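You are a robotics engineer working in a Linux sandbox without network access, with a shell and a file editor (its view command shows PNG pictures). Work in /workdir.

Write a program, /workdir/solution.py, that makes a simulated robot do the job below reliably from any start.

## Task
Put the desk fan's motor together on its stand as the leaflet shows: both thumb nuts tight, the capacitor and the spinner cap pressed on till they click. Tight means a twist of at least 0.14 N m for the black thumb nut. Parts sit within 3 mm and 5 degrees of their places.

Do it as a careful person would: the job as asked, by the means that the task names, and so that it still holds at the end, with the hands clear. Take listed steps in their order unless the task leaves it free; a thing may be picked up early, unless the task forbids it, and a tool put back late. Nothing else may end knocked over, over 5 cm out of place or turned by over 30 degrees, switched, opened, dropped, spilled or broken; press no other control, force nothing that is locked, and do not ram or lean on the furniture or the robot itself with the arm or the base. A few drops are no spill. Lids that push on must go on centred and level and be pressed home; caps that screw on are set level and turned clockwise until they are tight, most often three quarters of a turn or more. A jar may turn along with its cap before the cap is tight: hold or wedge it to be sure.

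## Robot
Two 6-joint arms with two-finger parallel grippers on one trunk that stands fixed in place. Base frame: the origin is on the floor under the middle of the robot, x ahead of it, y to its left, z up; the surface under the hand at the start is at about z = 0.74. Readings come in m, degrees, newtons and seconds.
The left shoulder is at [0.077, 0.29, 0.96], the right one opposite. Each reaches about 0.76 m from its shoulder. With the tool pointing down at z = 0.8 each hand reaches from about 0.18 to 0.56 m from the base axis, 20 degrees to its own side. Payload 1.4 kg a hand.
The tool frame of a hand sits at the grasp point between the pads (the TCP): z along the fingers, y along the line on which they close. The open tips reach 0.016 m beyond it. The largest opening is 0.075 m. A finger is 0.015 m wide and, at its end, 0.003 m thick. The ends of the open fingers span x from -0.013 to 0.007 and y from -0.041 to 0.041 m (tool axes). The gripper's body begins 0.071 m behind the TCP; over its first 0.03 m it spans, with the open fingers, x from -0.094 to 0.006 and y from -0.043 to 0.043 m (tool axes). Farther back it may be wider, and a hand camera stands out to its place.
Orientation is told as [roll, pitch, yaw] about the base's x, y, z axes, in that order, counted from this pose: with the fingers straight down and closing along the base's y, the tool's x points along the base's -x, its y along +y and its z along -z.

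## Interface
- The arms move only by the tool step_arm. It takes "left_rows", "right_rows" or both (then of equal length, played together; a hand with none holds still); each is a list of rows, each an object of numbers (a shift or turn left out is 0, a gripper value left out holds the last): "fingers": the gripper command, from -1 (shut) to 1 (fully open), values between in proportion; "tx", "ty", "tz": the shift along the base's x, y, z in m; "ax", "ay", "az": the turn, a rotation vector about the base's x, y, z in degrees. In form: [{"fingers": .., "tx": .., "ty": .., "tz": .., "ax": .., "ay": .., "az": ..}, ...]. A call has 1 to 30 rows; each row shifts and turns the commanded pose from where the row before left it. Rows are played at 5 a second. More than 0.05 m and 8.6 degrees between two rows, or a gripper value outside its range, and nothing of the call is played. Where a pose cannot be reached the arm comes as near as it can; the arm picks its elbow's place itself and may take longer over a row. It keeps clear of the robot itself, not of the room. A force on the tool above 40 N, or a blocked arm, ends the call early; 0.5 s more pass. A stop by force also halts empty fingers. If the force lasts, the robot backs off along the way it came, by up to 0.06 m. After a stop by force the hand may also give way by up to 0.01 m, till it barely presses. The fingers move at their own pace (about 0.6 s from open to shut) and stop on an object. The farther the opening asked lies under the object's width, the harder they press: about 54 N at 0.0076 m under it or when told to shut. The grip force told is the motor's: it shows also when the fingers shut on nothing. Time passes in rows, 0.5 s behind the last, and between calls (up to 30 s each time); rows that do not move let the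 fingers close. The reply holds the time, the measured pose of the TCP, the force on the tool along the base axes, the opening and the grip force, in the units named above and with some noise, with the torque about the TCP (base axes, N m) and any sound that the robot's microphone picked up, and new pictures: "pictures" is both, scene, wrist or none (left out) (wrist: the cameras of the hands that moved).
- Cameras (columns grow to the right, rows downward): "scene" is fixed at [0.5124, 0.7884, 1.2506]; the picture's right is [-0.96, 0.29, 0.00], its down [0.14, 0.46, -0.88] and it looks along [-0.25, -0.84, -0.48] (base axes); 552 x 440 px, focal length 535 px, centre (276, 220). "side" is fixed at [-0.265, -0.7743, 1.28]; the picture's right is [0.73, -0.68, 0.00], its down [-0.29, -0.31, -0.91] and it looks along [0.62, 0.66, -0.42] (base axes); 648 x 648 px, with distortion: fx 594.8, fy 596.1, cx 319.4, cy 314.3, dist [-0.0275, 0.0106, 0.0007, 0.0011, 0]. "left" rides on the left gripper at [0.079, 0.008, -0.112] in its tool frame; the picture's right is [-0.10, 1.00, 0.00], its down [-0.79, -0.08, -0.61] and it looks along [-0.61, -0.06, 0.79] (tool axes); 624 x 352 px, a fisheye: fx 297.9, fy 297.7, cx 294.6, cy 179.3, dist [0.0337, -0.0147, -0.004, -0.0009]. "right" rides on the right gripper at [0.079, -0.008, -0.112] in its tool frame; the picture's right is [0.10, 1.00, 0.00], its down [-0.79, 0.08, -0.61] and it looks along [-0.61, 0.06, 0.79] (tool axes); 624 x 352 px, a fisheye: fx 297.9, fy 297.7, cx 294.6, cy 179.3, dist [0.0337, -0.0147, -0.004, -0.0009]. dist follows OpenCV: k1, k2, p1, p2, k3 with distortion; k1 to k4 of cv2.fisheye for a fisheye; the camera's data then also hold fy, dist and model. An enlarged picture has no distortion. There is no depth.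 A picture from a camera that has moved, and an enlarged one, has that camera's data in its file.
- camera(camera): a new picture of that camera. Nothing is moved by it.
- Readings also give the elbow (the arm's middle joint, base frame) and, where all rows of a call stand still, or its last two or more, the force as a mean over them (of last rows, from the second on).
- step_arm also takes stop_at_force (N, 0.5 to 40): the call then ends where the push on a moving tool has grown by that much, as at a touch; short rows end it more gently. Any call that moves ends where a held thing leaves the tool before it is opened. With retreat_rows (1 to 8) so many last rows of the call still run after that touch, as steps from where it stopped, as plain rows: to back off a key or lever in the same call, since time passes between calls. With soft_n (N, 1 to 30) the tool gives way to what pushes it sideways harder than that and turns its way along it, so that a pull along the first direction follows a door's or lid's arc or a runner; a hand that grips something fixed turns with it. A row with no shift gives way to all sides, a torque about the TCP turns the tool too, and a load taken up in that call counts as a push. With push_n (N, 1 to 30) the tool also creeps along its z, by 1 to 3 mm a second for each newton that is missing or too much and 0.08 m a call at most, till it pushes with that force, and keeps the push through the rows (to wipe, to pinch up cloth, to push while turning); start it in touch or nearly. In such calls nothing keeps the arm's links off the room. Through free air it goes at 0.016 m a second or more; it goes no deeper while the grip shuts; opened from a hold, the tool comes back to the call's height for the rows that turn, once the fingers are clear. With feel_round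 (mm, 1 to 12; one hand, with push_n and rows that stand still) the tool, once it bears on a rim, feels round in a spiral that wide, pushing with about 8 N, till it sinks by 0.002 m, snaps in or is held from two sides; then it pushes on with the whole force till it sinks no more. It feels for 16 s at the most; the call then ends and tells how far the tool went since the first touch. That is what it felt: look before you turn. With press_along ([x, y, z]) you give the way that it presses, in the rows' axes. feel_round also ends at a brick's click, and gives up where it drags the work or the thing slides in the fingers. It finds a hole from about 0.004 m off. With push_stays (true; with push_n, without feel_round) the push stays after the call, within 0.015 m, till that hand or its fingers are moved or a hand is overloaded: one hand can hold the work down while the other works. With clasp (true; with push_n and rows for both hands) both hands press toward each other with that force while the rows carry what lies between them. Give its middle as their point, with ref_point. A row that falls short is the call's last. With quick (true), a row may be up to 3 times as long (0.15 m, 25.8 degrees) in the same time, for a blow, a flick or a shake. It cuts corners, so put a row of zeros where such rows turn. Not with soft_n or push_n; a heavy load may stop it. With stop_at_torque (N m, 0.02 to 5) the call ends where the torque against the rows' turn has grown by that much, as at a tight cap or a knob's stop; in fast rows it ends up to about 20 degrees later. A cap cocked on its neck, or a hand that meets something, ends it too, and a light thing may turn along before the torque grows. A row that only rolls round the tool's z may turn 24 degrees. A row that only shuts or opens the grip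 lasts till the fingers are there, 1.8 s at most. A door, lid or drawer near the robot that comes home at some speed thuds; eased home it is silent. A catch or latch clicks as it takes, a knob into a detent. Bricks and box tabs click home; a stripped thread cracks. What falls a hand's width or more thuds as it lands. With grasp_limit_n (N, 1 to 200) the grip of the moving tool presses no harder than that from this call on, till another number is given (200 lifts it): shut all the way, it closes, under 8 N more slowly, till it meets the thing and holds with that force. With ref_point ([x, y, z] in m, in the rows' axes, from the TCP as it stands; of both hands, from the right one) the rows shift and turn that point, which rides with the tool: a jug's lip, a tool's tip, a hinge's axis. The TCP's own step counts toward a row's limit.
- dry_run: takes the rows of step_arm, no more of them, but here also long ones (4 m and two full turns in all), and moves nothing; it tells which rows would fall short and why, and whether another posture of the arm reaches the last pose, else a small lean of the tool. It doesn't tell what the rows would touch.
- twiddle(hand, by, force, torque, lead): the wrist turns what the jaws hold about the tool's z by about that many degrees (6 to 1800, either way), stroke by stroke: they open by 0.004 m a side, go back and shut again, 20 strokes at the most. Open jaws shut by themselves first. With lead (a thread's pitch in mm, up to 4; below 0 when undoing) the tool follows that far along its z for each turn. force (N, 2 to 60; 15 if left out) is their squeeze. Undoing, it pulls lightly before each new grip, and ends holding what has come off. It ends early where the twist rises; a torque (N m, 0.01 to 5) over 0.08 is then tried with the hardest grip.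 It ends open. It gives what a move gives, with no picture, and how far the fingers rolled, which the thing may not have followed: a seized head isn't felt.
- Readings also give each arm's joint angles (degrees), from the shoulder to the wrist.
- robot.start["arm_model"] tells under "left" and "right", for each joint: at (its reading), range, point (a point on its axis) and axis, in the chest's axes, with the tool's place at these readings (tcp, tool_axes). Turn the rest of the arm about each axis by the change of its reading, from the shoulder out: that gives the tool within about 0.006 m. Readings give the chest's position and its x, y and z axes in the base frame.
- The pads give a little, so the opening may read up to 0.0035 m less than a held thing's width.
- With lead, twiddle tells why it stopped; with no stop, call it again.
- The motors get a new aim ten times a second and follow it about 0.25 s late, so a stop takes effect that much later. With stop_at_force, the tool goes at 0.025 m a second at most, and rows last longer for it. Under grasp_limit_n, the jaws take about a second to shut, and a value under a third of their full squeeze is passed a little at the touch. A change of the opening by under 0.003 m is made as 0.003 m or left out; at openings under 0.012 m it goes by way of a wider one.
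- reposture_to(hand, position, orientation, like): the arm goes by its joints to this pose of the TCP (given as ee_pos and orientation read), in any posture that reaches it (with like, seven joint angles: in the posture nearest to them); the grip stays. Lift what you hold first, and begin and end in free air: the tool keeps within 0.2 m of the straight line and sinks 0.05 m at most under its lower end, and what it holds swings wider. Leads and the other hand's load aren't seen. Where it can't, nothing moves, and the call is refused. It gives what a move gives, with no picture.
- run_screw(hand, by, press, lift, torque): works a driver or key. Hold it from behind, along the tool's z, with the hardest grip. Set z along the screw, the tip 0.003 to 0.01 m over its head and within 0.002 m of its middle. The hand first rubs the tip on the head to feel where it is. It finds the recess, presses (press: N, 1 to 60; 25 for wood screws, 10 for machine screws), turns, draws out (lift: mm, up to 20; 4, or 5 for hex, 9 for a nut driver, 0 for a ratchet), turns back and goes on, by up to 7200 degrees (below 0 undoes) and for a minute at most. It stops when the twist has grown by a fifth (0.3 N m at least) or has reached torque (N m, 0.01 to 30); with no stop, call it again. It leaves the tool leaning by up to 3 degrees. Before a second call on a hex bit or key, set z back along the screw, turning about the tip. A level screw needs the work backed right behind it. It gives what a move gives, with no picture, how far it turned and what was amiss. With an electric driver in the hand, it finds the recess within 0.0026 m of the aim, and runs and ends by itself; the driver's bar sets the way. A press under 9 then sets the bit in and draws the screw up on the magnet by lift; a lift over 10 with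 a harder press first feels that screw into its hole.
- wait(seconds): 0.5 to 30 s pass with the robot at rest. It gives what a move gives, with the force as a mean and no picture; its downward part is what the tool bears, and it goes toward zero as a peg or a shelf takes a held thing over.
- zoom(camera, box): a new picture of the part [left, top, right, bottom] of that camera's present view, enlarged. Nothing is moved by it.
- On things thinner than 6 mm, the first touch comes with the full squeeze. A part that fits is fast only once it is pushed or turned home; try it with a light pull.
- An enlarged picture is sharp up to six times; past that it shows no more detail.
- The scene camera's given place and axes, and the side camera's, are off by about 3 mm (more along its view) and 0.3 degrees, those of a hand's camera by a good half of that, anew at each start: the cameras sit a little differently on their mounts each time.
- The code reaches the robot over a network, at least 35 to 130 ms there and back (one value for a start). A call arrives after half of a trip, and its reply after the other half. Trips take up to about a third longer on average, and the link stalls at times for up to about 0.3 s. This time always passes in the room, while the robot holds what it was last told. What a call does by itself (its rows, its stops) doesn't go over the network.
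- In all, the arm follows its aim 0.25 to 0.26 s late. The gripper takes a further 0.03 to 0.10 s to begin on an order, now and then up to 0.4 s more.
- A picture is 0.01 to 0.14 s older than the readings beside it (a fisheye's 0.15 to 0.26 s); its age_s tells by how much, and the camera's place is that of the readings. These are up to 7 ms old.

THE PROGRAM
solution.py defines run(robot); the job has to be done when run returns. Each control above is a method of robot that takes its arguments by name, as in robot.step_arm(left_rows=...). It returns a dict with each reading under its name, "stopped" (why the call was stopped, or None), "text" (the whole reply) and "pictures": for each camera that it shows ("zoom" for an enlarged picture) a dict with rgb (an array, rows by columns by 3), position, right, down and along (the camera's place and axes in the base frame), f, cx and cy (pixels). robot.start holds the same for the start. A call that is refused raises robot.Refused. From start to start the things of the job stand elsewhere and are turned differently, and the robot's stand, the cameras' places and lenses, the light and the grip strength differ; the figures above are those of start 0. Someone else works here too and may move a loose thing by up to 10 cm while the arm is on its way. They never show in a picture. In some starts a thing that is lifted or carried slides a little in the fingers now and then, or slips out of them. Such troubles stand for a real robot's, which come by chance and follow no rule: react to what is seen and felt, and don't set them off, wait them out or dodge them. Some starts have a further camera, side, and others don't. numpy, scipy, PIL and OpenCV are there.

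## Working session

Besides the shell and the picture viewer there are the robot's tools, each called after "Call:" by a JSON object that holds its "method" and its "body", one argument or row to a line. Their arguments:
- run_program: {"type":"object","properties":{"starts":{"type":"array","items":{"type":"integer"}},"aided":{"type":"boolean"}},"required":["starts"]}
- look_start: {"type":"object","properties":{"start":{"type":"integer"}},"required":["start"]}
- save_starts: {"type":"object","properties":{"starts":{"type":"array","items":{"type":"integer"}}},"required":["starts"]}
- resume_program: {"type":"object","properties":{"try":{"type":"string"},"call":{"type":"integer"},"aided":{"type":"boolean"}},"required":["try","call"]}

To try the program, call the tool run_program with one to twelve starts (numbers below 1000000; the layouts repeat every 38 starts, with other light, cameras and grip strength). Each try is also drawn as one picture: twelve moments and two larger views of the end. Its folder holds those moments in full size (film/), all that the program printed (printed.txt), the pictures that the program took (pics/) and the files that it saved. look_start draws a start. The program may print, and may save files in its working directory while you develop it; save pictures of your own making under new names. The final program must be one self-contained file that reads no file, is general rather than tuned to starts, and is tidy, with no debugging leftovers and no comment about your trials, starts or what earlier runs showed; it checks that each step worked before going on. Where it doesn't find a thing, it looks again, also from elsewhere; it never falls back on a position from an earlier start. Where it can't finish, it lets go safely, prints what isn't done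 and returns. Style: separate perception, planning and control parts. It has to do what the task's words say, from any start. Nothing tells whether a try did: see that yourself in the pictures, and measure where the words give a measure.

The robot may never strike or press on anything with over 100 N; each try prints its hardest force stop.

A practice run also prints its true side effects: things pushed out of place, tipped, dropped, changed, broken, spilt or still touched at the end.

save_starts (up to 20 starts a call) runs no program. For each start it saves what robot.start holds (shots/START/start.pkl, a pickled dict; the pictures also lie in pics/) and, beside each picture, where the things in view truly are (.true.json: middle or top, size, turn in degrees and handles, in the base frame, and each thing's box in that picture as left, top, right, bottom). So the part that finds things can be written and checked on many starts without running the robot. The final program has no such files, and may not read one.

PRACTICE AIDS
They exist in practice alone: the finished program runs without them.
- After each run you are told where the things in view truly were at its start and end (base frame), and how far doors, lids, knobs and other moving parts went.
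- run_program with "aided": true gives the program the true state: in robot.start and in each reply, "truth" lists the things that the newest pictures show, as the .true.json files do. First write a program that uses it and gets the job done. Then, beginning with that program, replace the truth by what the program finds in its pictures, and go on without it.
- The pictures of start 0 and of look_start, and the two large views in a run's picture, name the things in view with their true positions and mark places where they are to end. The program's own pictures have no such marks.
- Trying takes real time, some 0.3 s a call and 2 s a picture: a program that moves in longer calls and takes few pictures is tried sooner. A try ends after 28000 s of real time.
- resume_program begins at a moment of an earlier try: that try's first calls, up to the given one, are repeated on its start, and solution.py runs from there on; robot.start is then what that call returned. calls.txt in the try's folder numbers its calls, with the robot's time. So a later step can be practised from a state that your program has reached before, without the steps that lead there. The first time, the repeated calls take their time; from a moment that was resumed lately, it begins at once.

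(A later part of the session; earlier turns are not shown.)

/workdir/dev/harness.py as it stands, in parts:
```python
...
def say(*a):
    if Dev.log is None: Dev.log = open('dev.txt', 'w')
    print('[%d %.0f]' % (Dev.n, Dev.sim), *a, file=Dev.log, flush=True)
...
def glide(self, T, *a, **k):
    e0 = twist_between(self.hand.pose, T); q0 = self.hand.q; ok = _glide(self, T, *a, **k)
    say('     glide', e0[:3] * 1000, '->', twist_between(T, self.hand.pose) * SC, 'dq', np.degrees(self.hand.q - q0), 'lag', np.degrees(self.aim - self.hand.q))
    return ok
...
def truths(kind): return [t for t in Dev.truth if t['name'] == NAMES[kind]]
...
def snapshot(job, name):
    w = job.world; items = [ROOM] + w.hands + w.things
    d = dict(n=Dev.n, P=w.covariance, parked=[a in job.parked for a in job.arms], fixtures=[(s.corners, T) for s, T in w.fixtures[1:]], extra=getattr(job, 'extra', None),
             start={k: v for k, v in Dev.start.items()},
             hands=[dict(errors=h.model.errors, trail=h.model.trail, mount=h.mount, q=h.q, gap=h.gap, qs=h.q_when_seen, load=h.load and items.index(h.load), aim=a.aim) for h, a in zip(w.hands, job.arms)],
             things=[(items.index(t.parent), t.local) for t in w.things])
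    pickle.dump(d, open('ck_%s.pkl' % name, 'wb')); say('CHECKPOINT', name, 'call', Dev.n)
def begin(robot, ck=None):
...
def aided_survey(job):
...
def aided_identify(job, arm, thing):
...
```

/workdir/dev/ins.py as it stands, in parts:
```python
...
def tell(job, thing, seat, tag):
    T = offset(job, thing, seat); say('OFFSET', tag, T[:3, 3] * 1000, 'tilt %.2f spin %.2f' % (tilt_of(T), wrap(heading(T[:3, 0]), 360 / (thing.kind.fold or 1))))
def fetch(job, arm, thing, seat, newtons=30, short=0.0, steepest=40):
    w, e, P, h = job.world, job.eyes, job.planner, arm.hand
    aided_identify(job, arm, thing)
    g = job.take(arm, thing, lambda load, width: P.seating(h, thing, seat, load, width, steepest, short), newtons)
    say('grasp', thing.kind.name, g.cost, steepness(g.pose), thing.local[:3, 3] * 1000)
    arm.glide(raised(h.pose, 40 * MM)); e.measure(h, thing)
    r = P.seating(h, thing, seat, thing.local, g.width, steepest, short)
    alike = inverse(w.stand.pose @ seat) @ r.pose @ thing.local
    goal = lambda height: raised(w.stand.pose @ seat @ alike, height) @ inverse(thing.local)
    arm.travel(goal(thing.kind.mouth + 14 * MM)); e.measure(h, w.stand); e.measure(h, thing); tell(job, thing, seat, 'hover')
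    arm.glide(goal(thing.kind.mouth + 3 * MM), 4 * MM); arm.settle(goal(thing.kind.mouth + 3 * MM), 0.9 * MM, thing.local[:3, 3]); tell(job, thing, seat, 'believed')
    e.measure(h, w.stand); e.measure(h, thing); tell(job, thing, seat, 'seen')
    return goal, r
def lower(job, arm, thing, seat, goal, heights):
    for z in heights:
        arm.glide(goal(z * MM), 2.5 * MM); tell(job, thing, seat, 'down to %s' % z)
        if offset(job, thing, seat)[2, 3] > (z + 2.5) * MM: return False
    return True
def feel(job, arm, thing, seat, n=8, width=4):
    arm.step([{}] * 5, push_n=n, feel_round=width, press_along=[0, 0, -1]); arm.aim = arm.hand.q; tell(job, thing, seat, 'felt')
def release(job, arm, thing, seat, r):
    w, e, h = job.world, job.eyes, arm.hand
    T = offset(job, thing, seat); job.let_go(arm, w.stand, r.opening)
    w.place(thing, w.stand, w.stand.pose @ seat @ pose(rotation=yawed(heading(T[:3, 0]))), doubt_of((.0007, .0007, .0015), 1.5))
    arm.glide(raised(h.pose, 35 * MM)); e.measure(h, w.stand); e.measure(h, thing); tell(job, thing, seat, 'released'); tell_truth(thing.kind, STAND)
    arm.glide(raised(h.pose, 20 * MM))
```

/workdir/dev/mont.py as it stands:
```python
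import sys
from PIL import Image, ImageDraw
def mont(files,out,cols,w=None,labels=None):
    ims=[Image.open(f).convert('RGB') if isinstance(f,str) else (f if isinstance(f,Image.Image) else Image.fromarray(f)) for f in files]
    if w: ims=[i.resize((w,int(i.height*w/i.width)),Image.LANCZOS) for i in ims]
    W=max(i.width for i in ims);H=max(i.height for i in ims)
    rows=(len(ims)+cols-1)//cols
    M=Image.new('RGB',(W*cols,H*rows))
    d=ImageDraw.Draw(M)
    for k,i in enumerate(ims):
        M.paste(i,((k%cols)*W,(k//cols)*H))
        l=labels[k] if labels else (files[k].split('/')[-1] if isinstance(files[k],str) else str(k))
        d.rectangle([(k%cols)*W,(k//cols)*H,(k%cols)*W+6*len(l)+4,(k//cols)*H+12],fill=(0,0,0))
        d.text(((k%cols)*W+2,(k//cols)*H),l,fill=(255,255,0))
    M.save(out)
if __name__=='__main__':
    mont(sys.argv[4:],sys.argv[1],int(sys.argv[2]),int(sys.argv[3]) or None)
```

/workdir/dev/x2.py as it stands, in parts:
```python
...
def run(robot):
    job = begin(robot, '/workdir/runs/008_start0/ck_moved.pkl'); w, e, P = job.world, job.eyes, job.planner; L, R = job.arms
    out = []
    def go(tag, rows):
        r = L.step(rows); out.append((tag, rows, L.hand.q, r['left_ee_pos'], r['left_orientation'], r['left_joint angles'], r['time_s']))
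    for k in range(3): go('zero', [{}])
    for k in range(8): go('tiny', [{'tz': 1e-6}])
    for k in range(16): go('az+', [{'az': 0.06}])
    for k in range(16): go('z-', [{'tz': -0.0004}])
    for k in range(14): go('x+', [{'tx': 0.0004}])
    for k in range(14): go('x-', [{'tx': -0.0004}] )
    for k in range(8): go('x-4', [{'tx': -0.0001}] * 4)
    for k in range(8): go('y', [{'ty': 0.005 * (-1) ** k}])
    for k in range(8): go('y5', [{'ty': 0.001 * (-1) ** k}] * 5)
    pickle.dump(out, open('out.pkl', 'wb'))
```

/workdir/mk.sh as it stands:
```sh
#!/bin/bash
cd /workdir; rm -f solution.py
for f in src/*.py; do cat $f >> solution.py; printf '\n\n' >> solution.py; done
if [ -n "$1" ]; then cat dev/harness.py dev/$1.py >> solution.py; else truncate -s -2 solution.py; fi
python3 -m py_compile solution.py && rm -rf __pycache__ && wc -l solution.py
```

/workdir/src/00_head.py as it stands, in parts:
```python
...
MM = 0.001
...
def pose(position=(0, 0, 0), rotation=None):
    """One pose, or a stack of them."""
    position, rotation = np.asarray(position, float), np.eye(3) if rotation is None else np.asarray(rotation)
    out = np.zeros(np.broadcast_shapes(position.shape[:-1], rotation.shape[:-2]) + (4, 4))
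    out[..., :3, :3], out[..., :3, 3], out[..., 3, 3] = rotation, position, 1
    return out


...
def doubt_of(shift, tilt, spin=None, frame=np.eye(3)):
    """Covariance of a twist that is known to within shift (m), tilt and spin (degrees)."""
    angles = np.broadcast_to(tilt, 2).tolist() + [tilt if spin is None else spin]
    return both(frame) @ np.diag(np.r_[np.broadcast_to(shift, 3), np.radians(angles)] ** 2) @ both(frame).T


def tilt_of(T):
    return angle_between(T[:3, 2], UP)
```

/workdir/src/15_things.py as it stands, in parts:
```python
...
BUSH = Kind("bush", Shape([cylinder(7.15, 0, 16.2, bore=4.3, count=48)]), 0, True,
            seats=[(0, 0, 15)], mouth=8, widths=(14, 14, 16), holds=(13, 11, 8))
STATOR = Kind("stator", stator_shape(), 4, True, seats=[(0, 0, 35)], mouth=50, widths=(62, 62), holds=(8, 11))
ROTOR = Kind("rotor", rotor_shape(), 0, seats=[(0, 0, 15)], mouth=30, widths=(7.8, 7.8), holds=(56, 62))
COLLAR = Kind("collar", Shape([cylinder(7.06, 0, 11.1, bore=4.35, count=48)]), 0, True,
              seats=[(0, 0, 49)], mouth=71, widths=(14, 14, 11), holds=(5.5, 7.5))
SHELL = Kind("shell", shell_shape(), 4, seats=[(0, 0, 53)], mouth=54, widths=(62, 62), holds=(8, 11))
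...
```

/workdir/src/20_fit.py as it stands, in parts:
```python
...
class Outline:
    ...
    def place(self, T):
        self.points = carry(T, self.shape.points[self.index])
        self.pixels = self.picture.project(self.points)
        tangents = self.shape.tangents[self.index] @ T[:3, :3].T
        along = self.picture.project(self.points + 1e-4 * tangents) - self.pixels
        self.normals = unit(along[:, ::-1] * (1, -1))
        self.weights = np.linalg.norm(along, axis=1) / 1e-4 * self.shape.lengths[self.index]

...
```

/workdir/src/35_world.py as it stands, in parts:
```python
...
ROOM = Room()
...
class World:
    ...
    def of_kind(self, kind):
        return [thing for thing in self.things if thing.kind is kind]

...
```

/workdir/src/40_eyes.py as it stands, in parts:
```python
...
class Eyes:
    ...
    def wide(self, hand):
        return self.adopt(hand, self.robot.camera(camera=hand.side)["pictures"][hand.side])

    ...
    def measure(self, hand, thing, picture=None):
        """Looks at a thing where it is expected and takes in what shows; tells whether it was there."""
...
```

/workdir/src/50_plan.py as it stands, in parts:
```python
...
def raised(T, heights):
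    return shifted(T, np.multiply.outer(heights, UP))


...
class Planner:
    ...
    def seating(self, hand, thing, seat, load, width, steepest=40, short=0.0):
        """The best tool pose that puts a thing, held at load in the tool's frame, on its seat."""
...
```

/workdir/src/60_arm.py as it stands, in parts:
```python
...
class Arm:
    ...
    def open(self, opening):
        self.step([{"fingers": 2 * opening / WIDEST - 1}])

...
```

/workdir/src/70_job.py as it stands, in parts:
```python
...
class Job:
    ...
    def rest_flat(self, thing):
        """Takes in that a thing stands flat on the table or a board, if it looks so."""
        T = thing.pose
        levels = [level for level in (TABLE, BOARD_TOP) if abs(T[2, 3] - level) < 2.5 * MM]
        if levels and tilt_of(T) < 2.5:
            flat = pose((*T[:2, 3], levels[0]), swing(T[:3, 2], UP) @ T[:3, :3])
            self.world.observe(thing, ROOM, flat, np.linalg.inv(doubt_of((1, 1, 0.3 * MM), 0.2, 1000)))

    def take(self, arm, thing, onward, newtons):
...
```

```bash
cd /workdir && python3 - <<'E'
s=open('dev/ins.py').read()
s=s.replace("""    aided_identify(job, arm, thing)
    g = job.take(arm, thing, lambda load, width: P.seating(h, thing, seat, load, width, steepest, short), newtons)
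""","""    for k in range(3):
        t = min(truths(thing.kind), key=lambda t: np.linalg.norm(t['centre'] - thing.centre), default=None)
        if t: w.place(thing, ROOM, pose(np.array(t['centre']) - thing.shape.centre), doubt_of(.003, 8, 5))
        aided_identify(job, arm, thing)
        try: g = job.take(arm, thing, lambda load, width: P.seating(h, thing, seat, load, width, steepest, short), newtons); break
        except Setback as x:
            say('SETBACK', x); arm.open(0.05); arm.glide(raised(h.pose, 0.08)); e.wide(h)
""")
open('dev/ins.py','w').write(s)
open('dev/x3.py','w').write('''exec(open('/workdir/dev/ins.py').read())
@guarded
def run(robot):
    job = begin(robot); w, e, P = job.world, job.eyes, job.planner; L, R = job.arms
    aided_survey(job); snapshot(job, 'survey')
    for arm, kind, short, hs in ((L, BUSH, 0, (4, 0)), (R, STATOR, 0, (44, 30, 10, 0)), (L, ROTOR, 0, (26, 18, 10, 0)), (L, COLLAR, 0.012, (64, 40, 28, 12)), (R, SHELL, 0, (48, 34, 24, 12, 0))):
        th = w.of_kind(kind)[0]; seat = kind.seats[0]
        goal, r = fetch(job, arm, th, seat, 30, short); snapshot(job, 'over_' + kind.name)
        for z in hs:
            if not lower(job, arm, th, seat, goal, [z]): feel(job, arm, th, seat)
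        e.measure(arm.hand, w.stand); e.measure(arm.hand, th); tell(job, th, seat, 'seen')
        release(job, arm, th, seat, r); snapshot(job, 'after_' + kind.name)
''')
s=open('src/70_job.py').read()
s=s.replace("if abs(T[2, 3] - level) < 2.5 * MM]\n        if levels and tilt_of(T) < 2.5:","if abs(T[2, 3] - level) < 3.5 * MM]\n        if levels and tilt_of(T) < 3:")
open('src/70_job.py','w').write(s)
E
./mk.sh x3
```

```text
1582 solution.py
```

Call:
{"method": "run_program", "body": {
  "starts": [25,31],
  "aided": true
}}

```text
start 25: the program ran to its end; ended at 57 s after 27 calls; force stops 0; side effects: fan bush is still touched; picture: runs/012_start25/film.png
truly, at the start (base frame, m): blue motor stand middle [0.434, 0.037, 0.783], turned -20.0 degrees; bronze bush middle [0.494, 0.404, 0.748], turned -50.0 degrees; wound stator middle [0.343, -0.128, 0.765], turned 177.0 degrees; rotor with its shaft middle [0.505, 0.325, 0.804], turned -90.0 degrees; red fibre collar middle [0.468, 0.371, 0.753], turned 41.0 degrees; front motor shell middle [0.27, -0.265, 0.755], turned -74.0 degrees; teal fan blade middle [0.459, -0.203, 0.761], turned -97.0 degrees; black thumb nut middle [0.375, 0.361, 0.754], turned -90.0 degrees; black thumb nut middle [0.362, 0.256, 0.754], turned -48.0 degrees; yellow run capacitor middle [0.299, 0.302, 0.755], turned -13.0 degrees; white spinner cap middle [0.329, 0.373, 0.758], turned -55.0 degrees; large fan parts board middle [0.415, -0.19, 0.744], turned -97.0 degrees; small fan parts board middle [0.41, 0.325, 0.752], turned -90.0 degrees
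truly, at the end (base frame, m): blue motor stand middle [0.434, 0.037, 0.783], turned -20.0 degrees; bronze bush middle [0.491, 0.403, 0.783], turned -50.0 degrees; wound stator middle [0.343, -0.128, 0.765], turned 177.0 degrees; rotor with its shaft middle [0.505, 0.325, 0.804], turned -90.0 degrees; red fibre collar middle [0.468, 0.371, 0.753], turned 41.0 degrees; front motor shell middle [0.27, -0.265, 0.755], turned -74.0 degrees; teal fan blade middle [0.459, -0.203, 0.761], turned -97.0 degrees; black thumb nut middle [0.375, 0.361, 0.754], turned -90.0 degrees; black thumb nut middle [0.362, 0.256, 0.754], turned -48.0 degrees; yellow run capacitor middle [0.299, 0.302, 0.755], turned -16.0 degrees; white spinner cap middle [0.329, 0.373, 0.758], turned -55.0 degrees; small fan parts board middle [0.41, 0.325, 0.752], turned -90.0 degrees; red t-shirt middle [0.691, 0.339, 0.772], its own corners (two of the hem, then the upper outer ends) [[0.687, 0.418, 0.741], [0.695, 0.346, 0.741], [0.593, 0.29, 0.741], [0.768, 0.394, 0.741]], the middle of its top edge [0.669, 0.255, 0.745], 20% lying open; mug middle [0.07, -0.61, 0.847], turned 110.0 degrees; large fan parts board middle [0.415, -0.19, 0.744], turned -97.0 degrees; fan motor leaflet middle [0.692, 0.023, 0.873], turned -89.0 degrees
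Traceback (most recent call last):
  File "solution.py", line 1567, in run
    try: body(robot)
         ~~~~^^^^^^^
  File "solution.py", line 1578, in run
    goal, r = fetch(job, arm, th, seat, 30, short); snapshot(job, 'over_' + kind.name)
              ~~~~~^^^^^^^^^^^^^^^^^^^^^^^^^^^^^^^
  File "<string>", line 19, in fetch
AttributeError: 'NoneType' object has no attribute 'pose'

calls 27 sim 56.4 real 99 cpu 28

start 31: the program ran to its end; ended at 239 s after 100 calls; force stops 0; side effects: fan rotor is still touched; picture: runs/012_start31/film.png
truly, at the start (base frame, m): blue motor stand middle [0.446, 0.037, 0.783], turned -47.0 degrees; bronze bush middle [0.429, 0.322, 0.756], turned 159.0 degrees; wound stator middle [0.335, -0.134, 0.765], turned 160.0 degrees; rotor with its shaft middle [0.51, 0.324, 0.804], turned -87.0 degrees; red fibre collar middle [0.521, 0.268, 0.753], turned -105.0 degrees; front motor shell middle [0.281, -0.337, 0.755], turned -72.0 degrees; teal fan blade middle [0.462, -0.237, 0.761], turned -95.0 degrees; black thumb nut middle [0.256, 0.371, 0.746], turned -121.0 degrees; black thumb nut middle [0.289, 0.269, 0.754], turned 44.0 degrees; yellow run capacitor middle [0.334, 0.266, 0.755], turned -30.0 degrees; white spinner cap middle [0.405, 0.366, 0.758], turned -146.0 degrees; small fan parts board middle [0.415, 0.319, 0.752], turned -87.0 degrees; large fan parts board middle [0.418, -0.225, 0.744], turned -95.0 degrees; fan motor leaflet middle [0.686, -0.016, 0.873], turned -89.0 degrees; red t-shirt middle [0.691, 0.339, 0.772], its own corners (two of the hem, then the upper outer ends) [[0.687, 0.418, 0.741], [0.695, 0.346, 0.741], [0.593, 0.29, 0.741], [0.768, 0.394, 0.741]], the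 middle of its top edge [0.669, 0.256, 0.745], 20% lying open
truly, at the end (base frame, m): blue motor stand middle [0.446, 0.037, 0.783], turned -47.0 degrees; bronze bush middle [0.438, 0.046, 0.766], turned 45.0 degrees; wound stator middle [0.435, 0.044, 0.806], turned 136.0 degrees; rotor with its shaft middle [0.509, 0.324, 0.808], turned -87.0 degrees; red fibre collar middle [0.52, 0.267, 0.753], turned -105.0 degrees; front motor shell middle [0.281, -0.337, 0.755], turned -72.0 degrees; teal fan blade middle [0.462, -0.237, 0.761], turned -95.0 degrees; black thumb nut middle [0.256, 0.371, 0.746], turned -121.0 degrees; black thumb nut middle [0.289, 0.269, 0.754], turned 44.0 degrees; yellow run capacitor middle [0.333, 0.266, 0.755], turned -110.0 degrees; white spinner cap middle [0.404, 0.366, 0.758], turned -146.0 degrees; small fan parts board middle [0.415, 0.319, 0.752], turned -87.0 degrees; red t-shirt middle [0.691, 0.339, 0.772], its own corners (two of the hem, then the upper outer ends) [[0.687, 0.418, 0.741], [0.695, 0.346, 0.741], [0.593, 0.29, 0.741], [0.768, 0.394, 0.741]], the middle of its top edge [0.669, 0.256, 0.745], 20% lying open; mug middle [0.07, -0.61, 0.847], turned 110.0 degrees; large fan parts board middle [0.418, -0.225, 0.744], turned -95.0 degrees; fan motor leaflet middle [0.686, -0.016, 0.873], turned -89.0 degrees
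Traceback (most recent call last):
  File "solution.py", line 1567, in run
    try: body(robot)
         ~~~~^^^^^^^
  File "solution.py", line 1578, in run
    goal, r = fetch(job, arm, th, seat, 30, short); snapshot(job, 'over_' + kind.name)
              ~~~~~^^^^^^^^^^^^^^^^^^^^^^^^^^^^^^^
  File "<string>", line 19, in fetch
AttributeError: 'NoneType' object has no attribute 'pose'

calls 100 sim 239.1 real 502 cpu 66
```

```bash
cd /workdir && cut -c1-260 runs/012_start31/dev.txt | sed -n 14,175p
```

```text
[12 17] match stand score 0.62 share 1.00 inn [-15.52   3.63  -5.19  -0.45   3.07   1.11] sd [24.34 19.62 10.23  2.13  2.9   3.07] t 2.1
[12 17] match small board score 0.77 share 0.58 inn [ 1.6   3.17 -5.36 -0.51  0.43  0.33] sd [6.7  4.79 3.52 0.54 0.6  2.12] t 0.7
[13 17] match stand score 0.78 share 1.00 inn [0.07 0.25 0.84 0.42 0.88 0.17] sd [0.94 0.6  1.5  0.24 0.53 0.42] t 1.7
[14 24]    step l 10  [383.7 201.9 939.7] F [0.9, -1.2, -0.7] M [0.01, -0.01, -0.04] g 75.0  
[15 24] match stand score 0.61 share 0.95 inn [ 2.55 -0.04 -0.16 -0.01 -0.18  0.08] sd [2.45 1.97 1.35 0.26 0.27 0.2 ] t 1.2
[15 24] match small board score 0.76 share 0.80 inn [ 0.65 -0.31 -1.23 -0.08  0.07  0.02] sd [1.26 0.62 0.88 0.15 0.2  0.26] t 0.1
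[16 24] match stand score 0.79 share 1.00 inn [-0.05  0.01  0.37  0.3  -0.07  0.01] sd [0.48 0.35 0.65 0.13 0.18 0.15] t 0.4
[16 24] CHECKPOINT survey call 16
[17 28]    step l 6  [396.1 317.5 862.3] F [-0.5, 0.0, 1.8] M [0.0, 0.05, 0.04] g 75.0  
[18 28] identify bush [('0.93', 1), ('0.91', 1), ('0.80', 2), ('0.44', 72), ('0.35', 13), ('0.35', 16), ('0.32', 99), ('0.29', 55)] t 1.4
[18 28] identified bush [431.34 323.81 756.09] 0.05530375304993193
[18 28] TRUE bush [0.429, 0.322, 0.756] yaw 159.0 tilt 0 [0.748, 0.764]
[19 46]    step l 11  [431.3 321.8 804.8] F [-1.4, -0.7, 1.2] M [0.06, -0.02, -0.06] g 25.9  
[20 46] match bush score 0.89 share 1.00 inn [ 0.9  -0.76  0.36  0.3  -0.2  15.2 ] sd [ 1.61  1.05  1.29  0.29  0.32 19.21] t 0.6
[21 48]    step l 3  [430.6 321.6 793.7] F [-0.3, -0.8, 1.1] M [0.03, 0.04, -0.04] g 25.9  
[21 48]      glide [ -1.15   0.57 -12.79] -> [-0.45 -0.43  1.51 -0.03 -0.03 -0.14] dq [-0.09  1.02  1.19 -2.06 -0.01  0.39] lag [-0.23  0.84  0.23 -0.27  0.04  0.3 ]
[22 50]    step l 5  [430.3 321.1 774.9] F [0.4, -0.2, 0.4] M [0.04, 0.04, -0.03] g 25.9  
[22 50]      glide [  0.46   0.45 -19.51] -> [-0.71 -0.67  0.68 -0.08  0.09  0.1 ] dq [ 0.04  2.27  1.   -3.14 -0.03  0.23] lag [-0.08  0.72  0.2  -0.25  0.07  0.06]
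[23 51]    step l 2  [431.3 322.1 774.2] F [-2.5, -0.7, 0.4] M [-0.01, 0.01, -0.02] g 25.9  
[23 51]      glide [ 0.71  0.67 -0.68] -> [ 0.3   0.07 -0.   -0.04 -0.04  0.06] dq [-0.11  0.18 -0.17 -0.15  0.03 -0.1 ] lag [ 0.07  0.54 -0.3  -0.1   0.3  -0.23]
[24 52]    step l 1 {'grasp_limit_n': 30} [431.5 322.7 774.2] F [0.9, 0.4, 0.4] M [0.03, 0.04, 0.02] g 13.3  
[24 52] grasp bush 2.2397678760031736 0.05530375304993193 [ 2.16  0.   25.54]
[25 54]    step l 6  [431.7 322.1 811.8] F [-0.1, -0.6, -2.7] M [0.0, -0.03, -0.03] g 13.3  
[25 54]      glide [ 0.  0. 40.] -> [ 0.04 -0.29 -2.43 -0.13  0.18 -0.05] dq [ 0.06 -4.09 -2.65  6.94 -0.1  -0.05] lag [-0.05 -0.98 -0.26  0.27  0.1   0.05]
[26 54] match bush score 0.74 share 1.00 inn [ 0.18  0.2   0.27 -0.04 -0.72 -0.53] sd [0.72 1.09 1.   2.74 1.93 1.5 ] t 0.3
[27 60]    step l 21  [437.1  46.7 804.9] F [0.2, 0.8, 0.3] M [-0.02, 0.04, 0.0] g 13.3  
[28 60] match stand score 0.72 share 0.84 inn [ 0.2   0.43  0.88 -0.24 -0.15 -0.13] sd [1.77 1.44 1.7  0.24 0.27 0.19] t 1.4
[29 60] match bush score 0.69 share 1.00 inn [-0.04  0.05  0.15 -0.04  0.06 -0.3 ] sd [0.23 0.38 0.7  0.48 0.47 1.5 ] t 0.3
[29 60] OFFSET hover [ 0.43 -1.27 22.96] tilt 0.22 spin 69.96
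[30 64]    step l 5  [437.6  50.9 794.1] F [1.0, -0.3, 1.2] M [0.03, 0.01, 0.06] g 13.3  
[30 64]      glide [  0.56   1.23 -11.95] -> [-0.34  1.    1.15  0.08  0.3   0.02] dq [-0.5   0.4   1.73 -2.05 -0.11 -0.19] lag [-0.08  0.49  0.69 -0.71  0.11 -0.11]
[31 65]    step l 2  [435.8  49.3 793.6] F [0.7, 0.1, -0.8] M [-0.05, 0.02, -0.02] g 13.3  
[31 65]      glide [ 0.34 -1.   -1.15] -> [-1.09  0.97  0.63  0.29  0.32  0.17] dq [0.33 0.06 0.04 0.04 0.16 0.24] lag [ 0.21 -0.68  0.64 -0.75  0.21  0.06]
[32 66]    step l 2  [437.   48.8 793.2] F [2.3, -0.1, -0.7] M [-0.03, 0.02, 0.05] g 13.3  
[32 66]      glide [ 1.09 -0.97 -0.63] -> [-0.03  0.29  0.28  0.1   0.08  0.03] dq [-0.03 -0.01  0.05 -0.35 -0.01 -0.13] lag [ 0.05 -0.67  0.59 -0.4  -0.04 -0.21]
[32 66] OFFSET believed [-0.29  0.17 11.29] tilt 0.13 spin 70.03
[33 66] match stand score 0.73 share 0.77 inn [-0.3  -0.17  0.93  0.1   0.03 -0.09] sd [0.42 0.42 0.35 0.13 0.13 0.12] t 0.3
[34 66] match bush score 0.74 share 1.00 inn [-0.07  0.18  0.3   0.12  0.05 -0.22] sd [0.19 0.32 0.59 0.35 0.34 1.5 ] t 0.3
[34 66] OFFSET seen [-1.24  0.76 11.  ] tilt 0.10 spin 70.05
[34 66] CHECKPOINT over_bush call 34
[35 68]    step l 4  [436.1  47.9 787.1] F [-4.5, 3.3, 1.3] M [0.07, 0.03, 0.02] g 13.3  
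[35 68]      glide [ 0.28 -1.38 -7.  ] -> [-0.6  -0.04  0.53  0.17  0.37  0.01] dq [ 0.14  1.12 -0.65 -0.13 -0.15  0.07] lag [ 0.18  0.17  1.16 -0.96 -0.19 -0.02]
[35 68] OFFSET down to 4 [-0.54 -0.54  4.55] tilt 0.40 spin 70.01
[36 70]    step l 3  [437.7  47.4 786. ] F [2.2, -0.7, -0.2] M [0.0, 0.03, -0.02] g 13.3  
[36 70]      glide [ 0.6   0.04 -4.53] -> [ 0.97 -0.54  3.54  0.05 -0.18  0.11] dq [ 0.01 -0.14  0.43 -0.82  0.22  0.11] lag [-0.02 -0.51  1.07 -0.79  0.11 -0.13]
[36 70] OFFSET down to 0 [1.09 0.42 3.54] tilt 0.19 spin 70.11
[37 88]    step l 5 {'push_n': 8, 'feel_round': 4, 'press_along': [0, 0, -1]} [437.6  47.4 781.8] F [-2.7, 1.7, 9.5] M [0.02, 0.04, -0.02] g 13.0  ['the left tool went since the first touch: [-0.0001, -0.0004, -0.0006]']
[37 88] OFFSET felt [ 1.26  0.74 -0.42] tilt 1.22 spin 69.32
[38 88] match stand score 0.72 share 0.74 inn [ 0.58  0.88 -1.53 -0.02  0.17  0.14] sd [0.44 0.44 0.32 0.11 0.11 0.11] t 0.3
[39 88] match bush score 0.73 share 0.71 inn [-0.31  0.29  0.96  0.32  0.61  2.18] sd [0.17 0.28 0.52 0.29 0.28 1.5 ] t 0.3
[39 88] OFFSET seen [ 1.06 -0.22  0.88] tilt 1.28 spin 69.21
[40 90]    step l 1  [438.2  46.3 780. ] F [-1.2, 1.2, 8.1] M [0.01, 0.06, 0.06] g 20.0  
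[41 92]    step l 5  [436.8  46.8 785.4] F [-3.6, 3.0, -0.8] M [0.02, -0.03, -0.07] g 20.0  
[41 92]      glide [ 0.  0. 35.] -> [ -1.38   0.47 -29.72   0.25   0.51   0.2 ] dq [-0.   -0.06 -1.05  1.68 -0.1   0.2 ] lag [-0.01 -2.83 -2.87  4.36  0.09 -0.21]
[42 92] match stand score 0.70 share 0.75 inn [-0.64 -0.75  1.46 -0.11  0.09  0.03] sd [0.34 0.34 0.26 0.1  0.09 0.09] t 0.4
[43 92] match bush score 0.86 share 0.80 inn [0.55 0.74 2.5  0.1  0.17 0.36] sd [0.73 0.73 1.51 1.5  1.5  1.5 ] t 0.3
[43 92] OFFSET released [0.27 0.71 1.67] tilt 0.21 spin 69.21
[43 92] TRUE bush [0.438, 0.045, 0.766] yaw 45.0 tilt 0 [0.758, 0.774]
[43 92] TRUE stand [0.446, 0.037, 0.783] yaw -47.0 tilt 0 [0.74, 0.826]
[44 94]    step l 4  [438.9  45.6 781.4] F [3.6, -2.7, 1.5] M [0.05, -0.01, -0.03] g 20.0  
[44 94]      glide [ 0.  0. 20.] -> [  2.11  -1.93 -24.26  -0.51  -0.66   0.4 ] dq [-0.03  0.13  0.63 -1.6  -0.02  0.41] lag [ 0.02 -2.07 -2.91  5.06  0.02 -0.41]
[44 94] CHECKPOINT after_bush call 44
[45 98]    step l 16  [268.1 431.2 940.8] F [2.4, -0.6, -0.2] M [0.05, -0.02, -0.01] g 20.0  
[46 101]    step r 10  [ 308.  -148.6  875.1] F [-0.9, -0.8, 1.1] M [0.04, 0.02, 0.05] g 75.0  
[47 101] identify stator [('0.91', 0), ('0.91', 0), ('0.91', 0), ('0.91', 0), ('0.91', 0), ('0.91', 0), ('0.36', 9), ('0.35', 10)] t 3.1
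[47 101] identified stator [ 335.33 -134.49  765.3 ] 0.09291270733998436
[47 101] TRUE stator [0.335, -0.134, 0.765] yaw 160.0 tilt 0 [0.748, 0.782]
[48 110]    step r 8  [ 331.2 -145.5  804. ] F [-0.1, 1.1, 1.0] M [-0.03, -0.02, -0.05] g 75.0  
[49 110] match stator score 0.90 share 1.00 inn [-0.41 -0.04 -0.3   0.02  0.08  0.06] sd [1.32 1.08 1.02 0.27 0.3  0.24] t 0.3
[50 111]    step r 3  [ 330.7 -140.8  790.3] F [0.6, -0.8, 0.8] M [-0.02, 0.04, 0.08] g 75.0  
[50 111]      glide [  2.75   4.22 -13.01] -> [-1.32 -0.09 -0.7  -0.39  0.3  -0.15] dq [ 0.82  2.96 -0.26 -2.34  0.21  0.55] lag [-0.02  0.35 -0.19 -0.46 -0.25 -0.12]
[51 113]    step r 4  [ 331.5 -136.7  773.4] F [-0.3, -1.1, 1.4] M [0.01, 0.03, 0.04] g 75.0  
[51 113]      glide [  2.95   4.47 -16.68] -> [-2.04 -0.34 -0.14 -0.26  0.35  0.07] dq [ 0.48  3.18  0.34 -3.57 -0.09  0.29] lag [ 0.03  0.57  0.31 -0.54 -0.32  0.12]
[52 114]    step r 2  [ 334.5 -138.3  773.6] F [-1.3, -0.2, 0.1] M [0.0, 0.03, -0.02] g 75.0  
[52 114]      glide [2.04 0.34 0.14] -> [ 0.25 -0.83  0.09 -0.08 -0.02 -0.06] dq [-0.5  -0.02 -0.01 -0.37  0.01 -0.14] lag [-0.09  0.03 -0.01 -0.17 -0.07 -0.14]
[53 115]    step r 2  [ 333.  -136.2  773.7] F [-1.6, -0.7, 1.6] M [0.02, -0.03, -0.03] g 75.0  
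[53 115]      glide [-0.25  0.83 -0.09] -> [-0.56  0.12  0.19  0.08  0.13 -0.25] dq [ 0.34 -0.03  0.02  0.   -0.15  0.34] lag [ 0.19  0.06 -0.03 -0.06 -0.18 -0.07]
[54 116]    step r 1 {'grasp_limit_n': 30} [ 333.2 -135.8  773.8] F [0.5, -0.8, 0.6] M [0.04, -0.1, 0.04] g 61.9  
[54 116] grasp stator 0.8324564394716611 15.031171037510004 [ 3.5  -0.   17.91]
[55 118]    step r 6  [ 327.3 -139.9  807.9] F [-0.4, -1.2, -5.2] M [0.01, -0.05, 0.03] g 61.9  
[55 118]      glide [ 0.  0. 40.] -> [-6.15 -3.82 -6.16 -0.81  1.24  0.05] dq [-0.05 -5.44 -2.16  9.09  0.05 -0.07] lag [ 0.03 -1.21 -1.08  0.   -0.06  0.06]
[56 118] match stator score 0.84 share 1.00 inn [ 0.52  1.43  0.04  0.02 -0.07 -0.1 ] sd [0.62 1.13 1.01 2.86 1.75 1.5 ] t 1.1
[57 122]    step r 9  [429.2  41.1 846. ] F [-4.3, -5.0, -3.7] M [0.07, -0.01, 0.02] g 61.9  
[58 122] match stand score 0.73 share 0.65 inn [-1.05  1.05  3.23  0.08 -0.18  0.03] sd [2.51 1.62 2.1  0.27 0.28 0.2 ] t 1.7
[59 122] match stator score 0.81 share 1.00 inn [ 0.02 -0.    0.   -0.02  0.05  0.03] sd [0.22 0.23 0.28 0.18 0.17 0.17] t 0.3
[59 122] OFFSET hover [-0.94 -8.46 49.25] tilt 1.95 spin 0.13
[60 126]    step r 4  [429.7  40.9 846.1] F [1.1, -1.2, -1.5] M [0.0, -0.01, 0.01] g 61.9  
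[60 126]      glide [6.36 4.69 3.67] -> [-5.52 -4.33 -3.83 -1.26  1.42  0.02] dq [-0.07  0.24 -0.41  0.12  0.12  0.07] lag [ 0.02 -1.04 -0.2  -1.7   0.27 -0.03]
[61 127]    step r 2  [429.6  40.6 846.1] F [0.7, 0.3, -1.0] M [-0.02, 0.1, 0.0] g 61.9  
[61 127]      glide [5.52 4.33 3.83] -> [-5.93 -4.31 -3.8  -1.06  1.34  0.1 ] dq [-0.05 -0.41  0.78 -0.57 -0.11 -0.05] lag [-0.   -0.63 -0.31 -1.14  0.12  0.02]
[62 128]    step r 2  [430.3  40.  846.2] F [-2.7, -3.5, -2.0] M [-0.02, -0.01, 0.0] g 61.9  
[62 128]      glide [5.93 4.31 3.8 ] -> [-5.85 -4.24 -3.69 -0.99  1.26  0.1 ] dq [-0.1  -0.12  0.2  -0.18 -0.   -0.  ] lag [ 0.05 -0.51 -1.17 -0.95  0.38  0.03]
[63 129]    step r 2  [430.6  39.7 846. ] F [-5.6, -4.0, -2.4] M [0.01, 0.02, 0.05] g 61.9  
[63 129]      glide [5.85 4.24 3.69] -> [-5.65 -4.42 -3.92 -1.19  1.35 -0.1 ] dq [-0.02  0.32 -0.56  0.44  0.14  0.18] lag [-0.04 -0.27 -0.61 -1.4   0.24 -0.15]
[64 130]    step r 2  [430.6  39.9 846.3] F [-3.9, -3.1, -3.2] M [0.0, -0.02, -0.02] g 61.9  
[64 130]      glide [5.65 4.42 3.92] -> [-5.64 -4.21 -3.63 -1.19  1.48  0.02] dq [-0.01  0.2  -0.45  0.35 -0.12 -0.11] lag [-0.04 -1.03 -0.17 -1.74  0.11 -0.24]
[64 130] OFFSET believed [-0.8  -7.6  49.29] tilt 1.90 spin 0.02
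[65 130] match stand score 0.75 share 0.66 inn [-0.14  0.03  0.27  0.01 -0.08  0.07] sd [0.37 0.35 0.35 0.13 0.12 0.11] t 0.3
[66 130] match stator score 0.81 share 1.00 inn [-0.05  0.    0.09  0.02  0.04  0.04] sd [0.16 0.17 0.21 0.12 0.12 0.12] t 0.3
[66 130] OFFSET seen [-0.99 -8.44 49.4 ] tilt 1.91 spin 0.04
[66 130] CHECKPOINT over_stator call 66
[67 132]    step r 5  [430.1  40.1 845.2] F [0.2, -0.7, 4.9] M [0.01, 0.17, -0.04] g 61.9  
[67 132]      glide [ 6.38  4.65 -5.48] -> [-5.65 -4.48  4.17 -1.27  1.46  0.01] dq [ 0.06  0.31 -0.29  0.01  0.12 -0.01] lag [-0.1   0.32  1.85 -3.36  0.3  -0.03]
[67 132] OFFSET down to 44 [-0.59 -7.8  48.09] tilt 1.94 spin 0.01
[68 149]    step r 5 {'push_n': 8, 'feel_round': 4, 'press_along': [0, 0, -1]} [430.4  41.1 840. ] F [3.4, 3.3, 7.1] M [0.05, 0.22, -0.03] g 61.9  ['the right tool went since the first touch: [0.0009, 0.0006, -0.0044]']
[68 149] OFFSET felt [-1.75 -5.52 43.79] tilt 3.59 spin -0.85
[69 151]    step r 8  [430.4  41.4 838.6] F [-4.5, -4.6, 9.5] M [0.18, 0.22, -0.19] g 61.9  
[69 151]      glide [  5.96   3.32 -13.59] -> [-5.37 -3.38 11.72  0.03  0.64 -1.09] dq [ 0.07  5.12 -9.51  8.39  0.2   0.18] lag [-0.04  2.49 -1.27 -1.33  0.42 -1.34]
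[69 151] OFFSET down to 30 [-1.27 -6.38 41.7 ] tilt 0.64 spin -1.09
[70 168]    step r 5 {'push_n': 8, 'feel_round': 4, 'press_along': [0, 0, -1]} [429.4  42.1 837.6] F [1.4, -0.4, 7.3] M [0.08, 0.18, -0.15] g 61.9  ['the right tool went since the first touch: [0.0004, -0.0004, -0.0016]']
[70 168] OFFSET felt [-0.45 -6.49 40.77] tilt 1.40 spin -1.44
[71 172]    step r 14  [430.1  41.9 835.5] F [-5.4, -5.8, 16.3] M [0.13, -0.09, -0.43] g 61.9  
[71 172]      glide [  5.45   3.76 -30.76] -> [-5.36 -3.26 28.55 -0.96  0.16 -1.43] dq [-0.34  1.54 -2.47  1.91 -0.83 -0.04] lag [-0.65  3.    1.66 -5.34 -1.29 -1.74]
[71 172] OFFSET down to 10 [-1.01 -6.39 38.52] tilt 0.97 spin -1.43
[72 188]    step r 5 {'push_n': 8, 'feel_round': 4, 'press_along': [0, 0, -1]} [430.4  42.6 833.3] F [-4.7, -7.0, 6.3] M [0.05, 0.19, -0.3] g 61.9  ['the right tool went since the first touch: [0.0009, 0.0002, -0.004]']
[72 188] OFFSET felt [-0.47 -6.88 35.62] tilt 5.30 spin -0.69
[73 192]    step r 16  [431.4  43.4 827.5] F [-1.4, -2.2, 16.7] M [-0.09, -0.04, -0.5] g 61.9  
[73 192]      glide [  4.31   3.02 -35.78] -> [-4.37 -1.54 30.57 -0.34  0.03 -0.08] dq [ -0.19  -7.58  15.91 -13.34  -0.68  -0.49] lag [-0.54  2.3   1.97 -4.88 -0.58 -0.47]
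[73 192] OFFSET down to 0 [-1.77 -4.34 30.56] tilt 0.34 spin -0.08
[74 194]    step r 5 {'push_n': 8, 'feel_round': 4, 'press_along': [0, 0, -1]} [433.4  44.6 810.5] F [1.3, 1.1, 0.5] M [-0.05, 0.03, -0.01] g 61.7 stopped in row 5 (right hand): it sank and bears again, or is held from two sides; the commanded pose is now the 
[74 194] OFFSET felt [-2.1  -2.29 13.44] tilt 0.63 spin 3.15
[75 194] match stand score 0.75 share 0.59 inn [-1.87  1.42 -0.12  0.09  0.04  0.29] sd [0.67 0.66 0.47 0.14 0.14 0.13] t 0.3
[76 194] match stator score 0.07 share 0.87 inn [ 0.84 -0.09 -0.31  0.45 -0.07  0.15] sd [0.13 0.14 0.17 0.1  0.1  0.1 ] t 0.3
[76 194] OFFSET seen [-0.27 -2.73 13.56] tilt 0.65 spin 3.05
[77 196]    step r 1  [433.4  44.7 810.5] F [1.1, 0.4, 1.2] M [-0.04, 0.02, 0.01] g 67.9  
[78 198]    step r 5  [433.9  44.8 839.6] F [0.5, -0.2, -1.3] M [0.0, -0.01, 0.04] g 67.9  
[78 198]      glide [ 0.  0. 35.] -> [ 0.55  0.38 -5.94 -0.14  0.14 -0.  ] dq [-0.03 -0.81 -5.14  6.15  0.   -0.03] lag [ 0.   -1.27 -0.33  0.63 -0.01  0.  ]
[79 198] match stand score 0.75 share 0.59 inn [-0.08  0.23  0.36 -0.18  0.    0.14] sd [0.6  0.58 0.4  0.13 0.12 0.12] t 0.3
[80 198] match stator score 0.19 share 0.93 inn [-3.19  0.57 -7.45  2.84 -2.72 -2.86] sd [0.74 0.73 1.52 1.5  1.5  1.5 ] t 1.2
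[80 198] OFFSET released [-0.  0.  0.] tilt 0.00 spin 3.05
[80 198] TRUE stator [0.435, 0.044, 0.806] yaw 136.0 tilt 62 [0.77, 0.841]
[80 198] TRUE stand [0.446, 0.037, 0.783] yaw -47.0 tilt 0 [0.74, 0.826]
[81 201]    step r 4  [433.1  44.1 855.7] F [0.3, -0.8, -1.5] M [0.02, -0.02, -0.01] g 67.9  
[81 201]      glide [ 0.  0. 20.] -> [ 0.2  -0.21 -4.25 -0.13  0.09 -0.06] dq [-0.03 -0.06 -3.47  3.69  0.05  0.02] lag [ 0.02 -0.86 -0.73  0.66 -0.05 -0.03]
[81 201] CHECKPOINT after_stator call 81
[82 205]    step r 16  [ 271.5 -438.4  970.1] F [3.1, -2.7, 2.0] M [0.01, -0.01, 0.03] g 67.9  
[83 207]    step l 9  [478.1 319.5 884.6] F [2.4, 1.7, 1.1] M [-0.01, 0.07, -0.02] g 20.0  
[84 207] identify rotor [('0.68', 0), ('0.34', 11), ('0.29', 7), ('0.28', 26), ('0.22', 65), ('0.21', 11), ('0.20', 17), ('0.19', 95)] t 3.1
[84 207] identified rotor [513.22 326.15 804.24] 0.47288743150972096
[84 207] TRUE rotor [0.51, 0.324, 0.804] yaw -87.0 tilt 0 [0.752, 0.857]
[85 219]    step l 30  [493.9 320.7 860.3] F [-2.0, -0.4, 1.2] M [-0.03, 0.05, -0.08] g 20.0  
[86 220]    step l 4  [506.9 322.1 818.8] F [-0.9, 0.1, 0.2] M [-0.02, 0.02, -0.03] g 20.0  
[87 220] match rotor score 0.68 share 0.98 inn [ -2.36  -0.16  -1.31  -0.13   0.7  -22.54] sd [ 1.05  0.83  0.75  0.2   0.29 19.53] t 1.2
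[88 224]    step l 4  [502.9 325.  813.7] F [-0.8, -1.1, -0.7] M [0.0, -0.03, 0.01] g 20.0  
[89 224] match rotor score 0.68 share 0.92 inn [ -0.04  -0.25   1.    -0.08   0.2  -16.01] sd [ 0.4   0.33  0.34  0.14  0.16 14.05] t 1.1
[90 228]    step l 4  [503.8 322.2 815.7] F [-0.3, 0.7, -1.2] M [0.0, -0.02, 0.05] g 20.0  
[91 228] match rotor score 0.67 share 0.93 inn [-0.28 -0.19  0.45  0.03  0.16 -3.81] sd [ 0.31  0.26  0.27  0.13  0.13 12.29] t 0.9
[92 230]    step l 4  [508.  322.6 812.8] F [-1.5, -0.5, 0.1] M [0.01, 0.02, 0.0] g 20.0  
[92 230]      glide [ 4.72  1.37 19.73] -> [ -0.46  -1.65 -22.69  -0.36  -0.59   0.34] dq [-0.12  0.11  0.39 -1.58 -0.06  0.43] lag [ 0.11 -1.06 -4.62  5.48  0.63 -0.38]
[93 231]    step l 2  [509.7 323.7 800.2] F [-0.4, 0.5, 6.2] M [0.06, -0.03, 0.02] g 20.0  
[93 231]      glide [1.95 1.58 4.75] -> [ -0.27  -1.24 -17.41  -0.26  -0.4    0.36] dq [-0.08  1.61 -0.05 -1.37  0.12  0.02] lag [ 0.08 -0.11 -3.12  3.96  0.51 -0.59]
[94 232]    step l 3  [509.8 323.8 800.5] F [-4.9, 0.0, 2.7] M [0.04, 0.01, 0.02] g 20.0  
[94 232]      glide [ 0.27  1.24 17.41] -> [ -0.17  -1.28 -17.07  -0.27  -0.59   0.35] dq [-0.02 -0.23  0.34 -0.31 -0.02 -0.02] lag [ 0.01 -0.99 -3.46  4.27  0.53 -0.57]
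[95 234]    step l 3  [509.7 324.1 800.5] F [-0.6, -1.2, 3.0] M [0.04, -0.02, -0.01] g 20.0  
[95 234]      glide [ 0.17  1.28 17.07] -> [ -0.27  -1.13 -17.06  -0.26  -0.59   0.33] dq [-0.04 -0.02  0.04 -0.02 -0.   -0.04] lag [ 0.03 -0.97 -3.5   4.28  0.53 -0.54]
[96 235]    step l 3  [509.8 324.5 800.5] F [1.9, -0.4, 3.3] M [0.0, 0.03, 0.02] g 20.0  
[96 235]      glide [ 0.27  1.13 17.06] -> [ -0.17  -0.73 -17.07  -0.26  -0.59   0.33] dq [-0.05  0.03 -0.07  0.03 -0.   -0.05] lag [ 0.06 -1.01 -3.44  4.25  0.53 -0.49]
[97 236]    step l 3  [509.8 324.1 800.5] F [0.6, -0.6, 2.5] M [0.01, 0.02, -0.01] g 20.0  
[97 236]      glide [ 0.17  0.73 17.07] -> [ -0.19  -0.76 -17.07  -0.26  -0.59   0.37] dq [ 0.05 -0.01  0.01 -0.01  0.    0.05] lag [ 0.01 -1.   -3.45  4.26  0.53 -0.54]
[98 237]    step l 1 {'grasp_limit_n': 30} [510.2 324.6 800.6] F [4.5, 0.1, 3.4] M [0.03, 0.07, 0.01] g 7.3  
[98 237] grasp rotor 0.28421948237729805 4.700484695367763 [ 5.46  0.   48.86]
[99 239]    step l 6  [508.8 323.7 805. ] F [-0.1, 0.0, -3.1] M [0.01, -0.07, 0.0] g 7.3  
```

```bash
cd /workdir && grep -n "commanded" -r runs/*/dev.txt | cut -c1-500 | head; ls runs/012_start31; sed -n 70,78p runs/012_start31/calls.txt | cut -c1-600
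```

```text
runs/012_start31/dev.txt:133:[74 194]    step r 5 {'push_n': 8, 'feel_round': 4, 'press_along': [0, 0, -1]} [433.4  44.6 810.5] F [1.3, 1.1, 0.5] M [-0.05, 0.03, -0.01] g 61.7 stopped in row 5 (right hand): it sank and bears again, or is held from two sides; the commanded pose is now the measured one ['the right tool went since the first touch: [0.0012, 0.0023, -0.0196]', 'stopped in row 5 (right hand): it sank and bears again, or is held from two sides; the commanded pose is now the measured on
calls.txt
ck_after_bush.pkl
ck_after_stator.pkl
ck_over_bush.pkl
ck_over_stator.pkl
ck_survey.pkl
dev.txt
film
film.png
ov
pics
printed.txt
solution.py
70 168.0 s step_arm
71 171.5 s step_arm
72 188.3 s step_arm
73 192.0 s step_arm
74 193.7 s step_arm
75 193.8 s zoom
76 194.4 s zoom
77 196.1 s step_arm
78 197.7 s step_arm
```

```bash
cd /workdir && python3 dev/mont.py v/a.png 4 400 runs/012_start31/ov/0{26,33,34,39,43,56,58,59,75,80,87,91}_*.jpg
```

```text
(no output)
```

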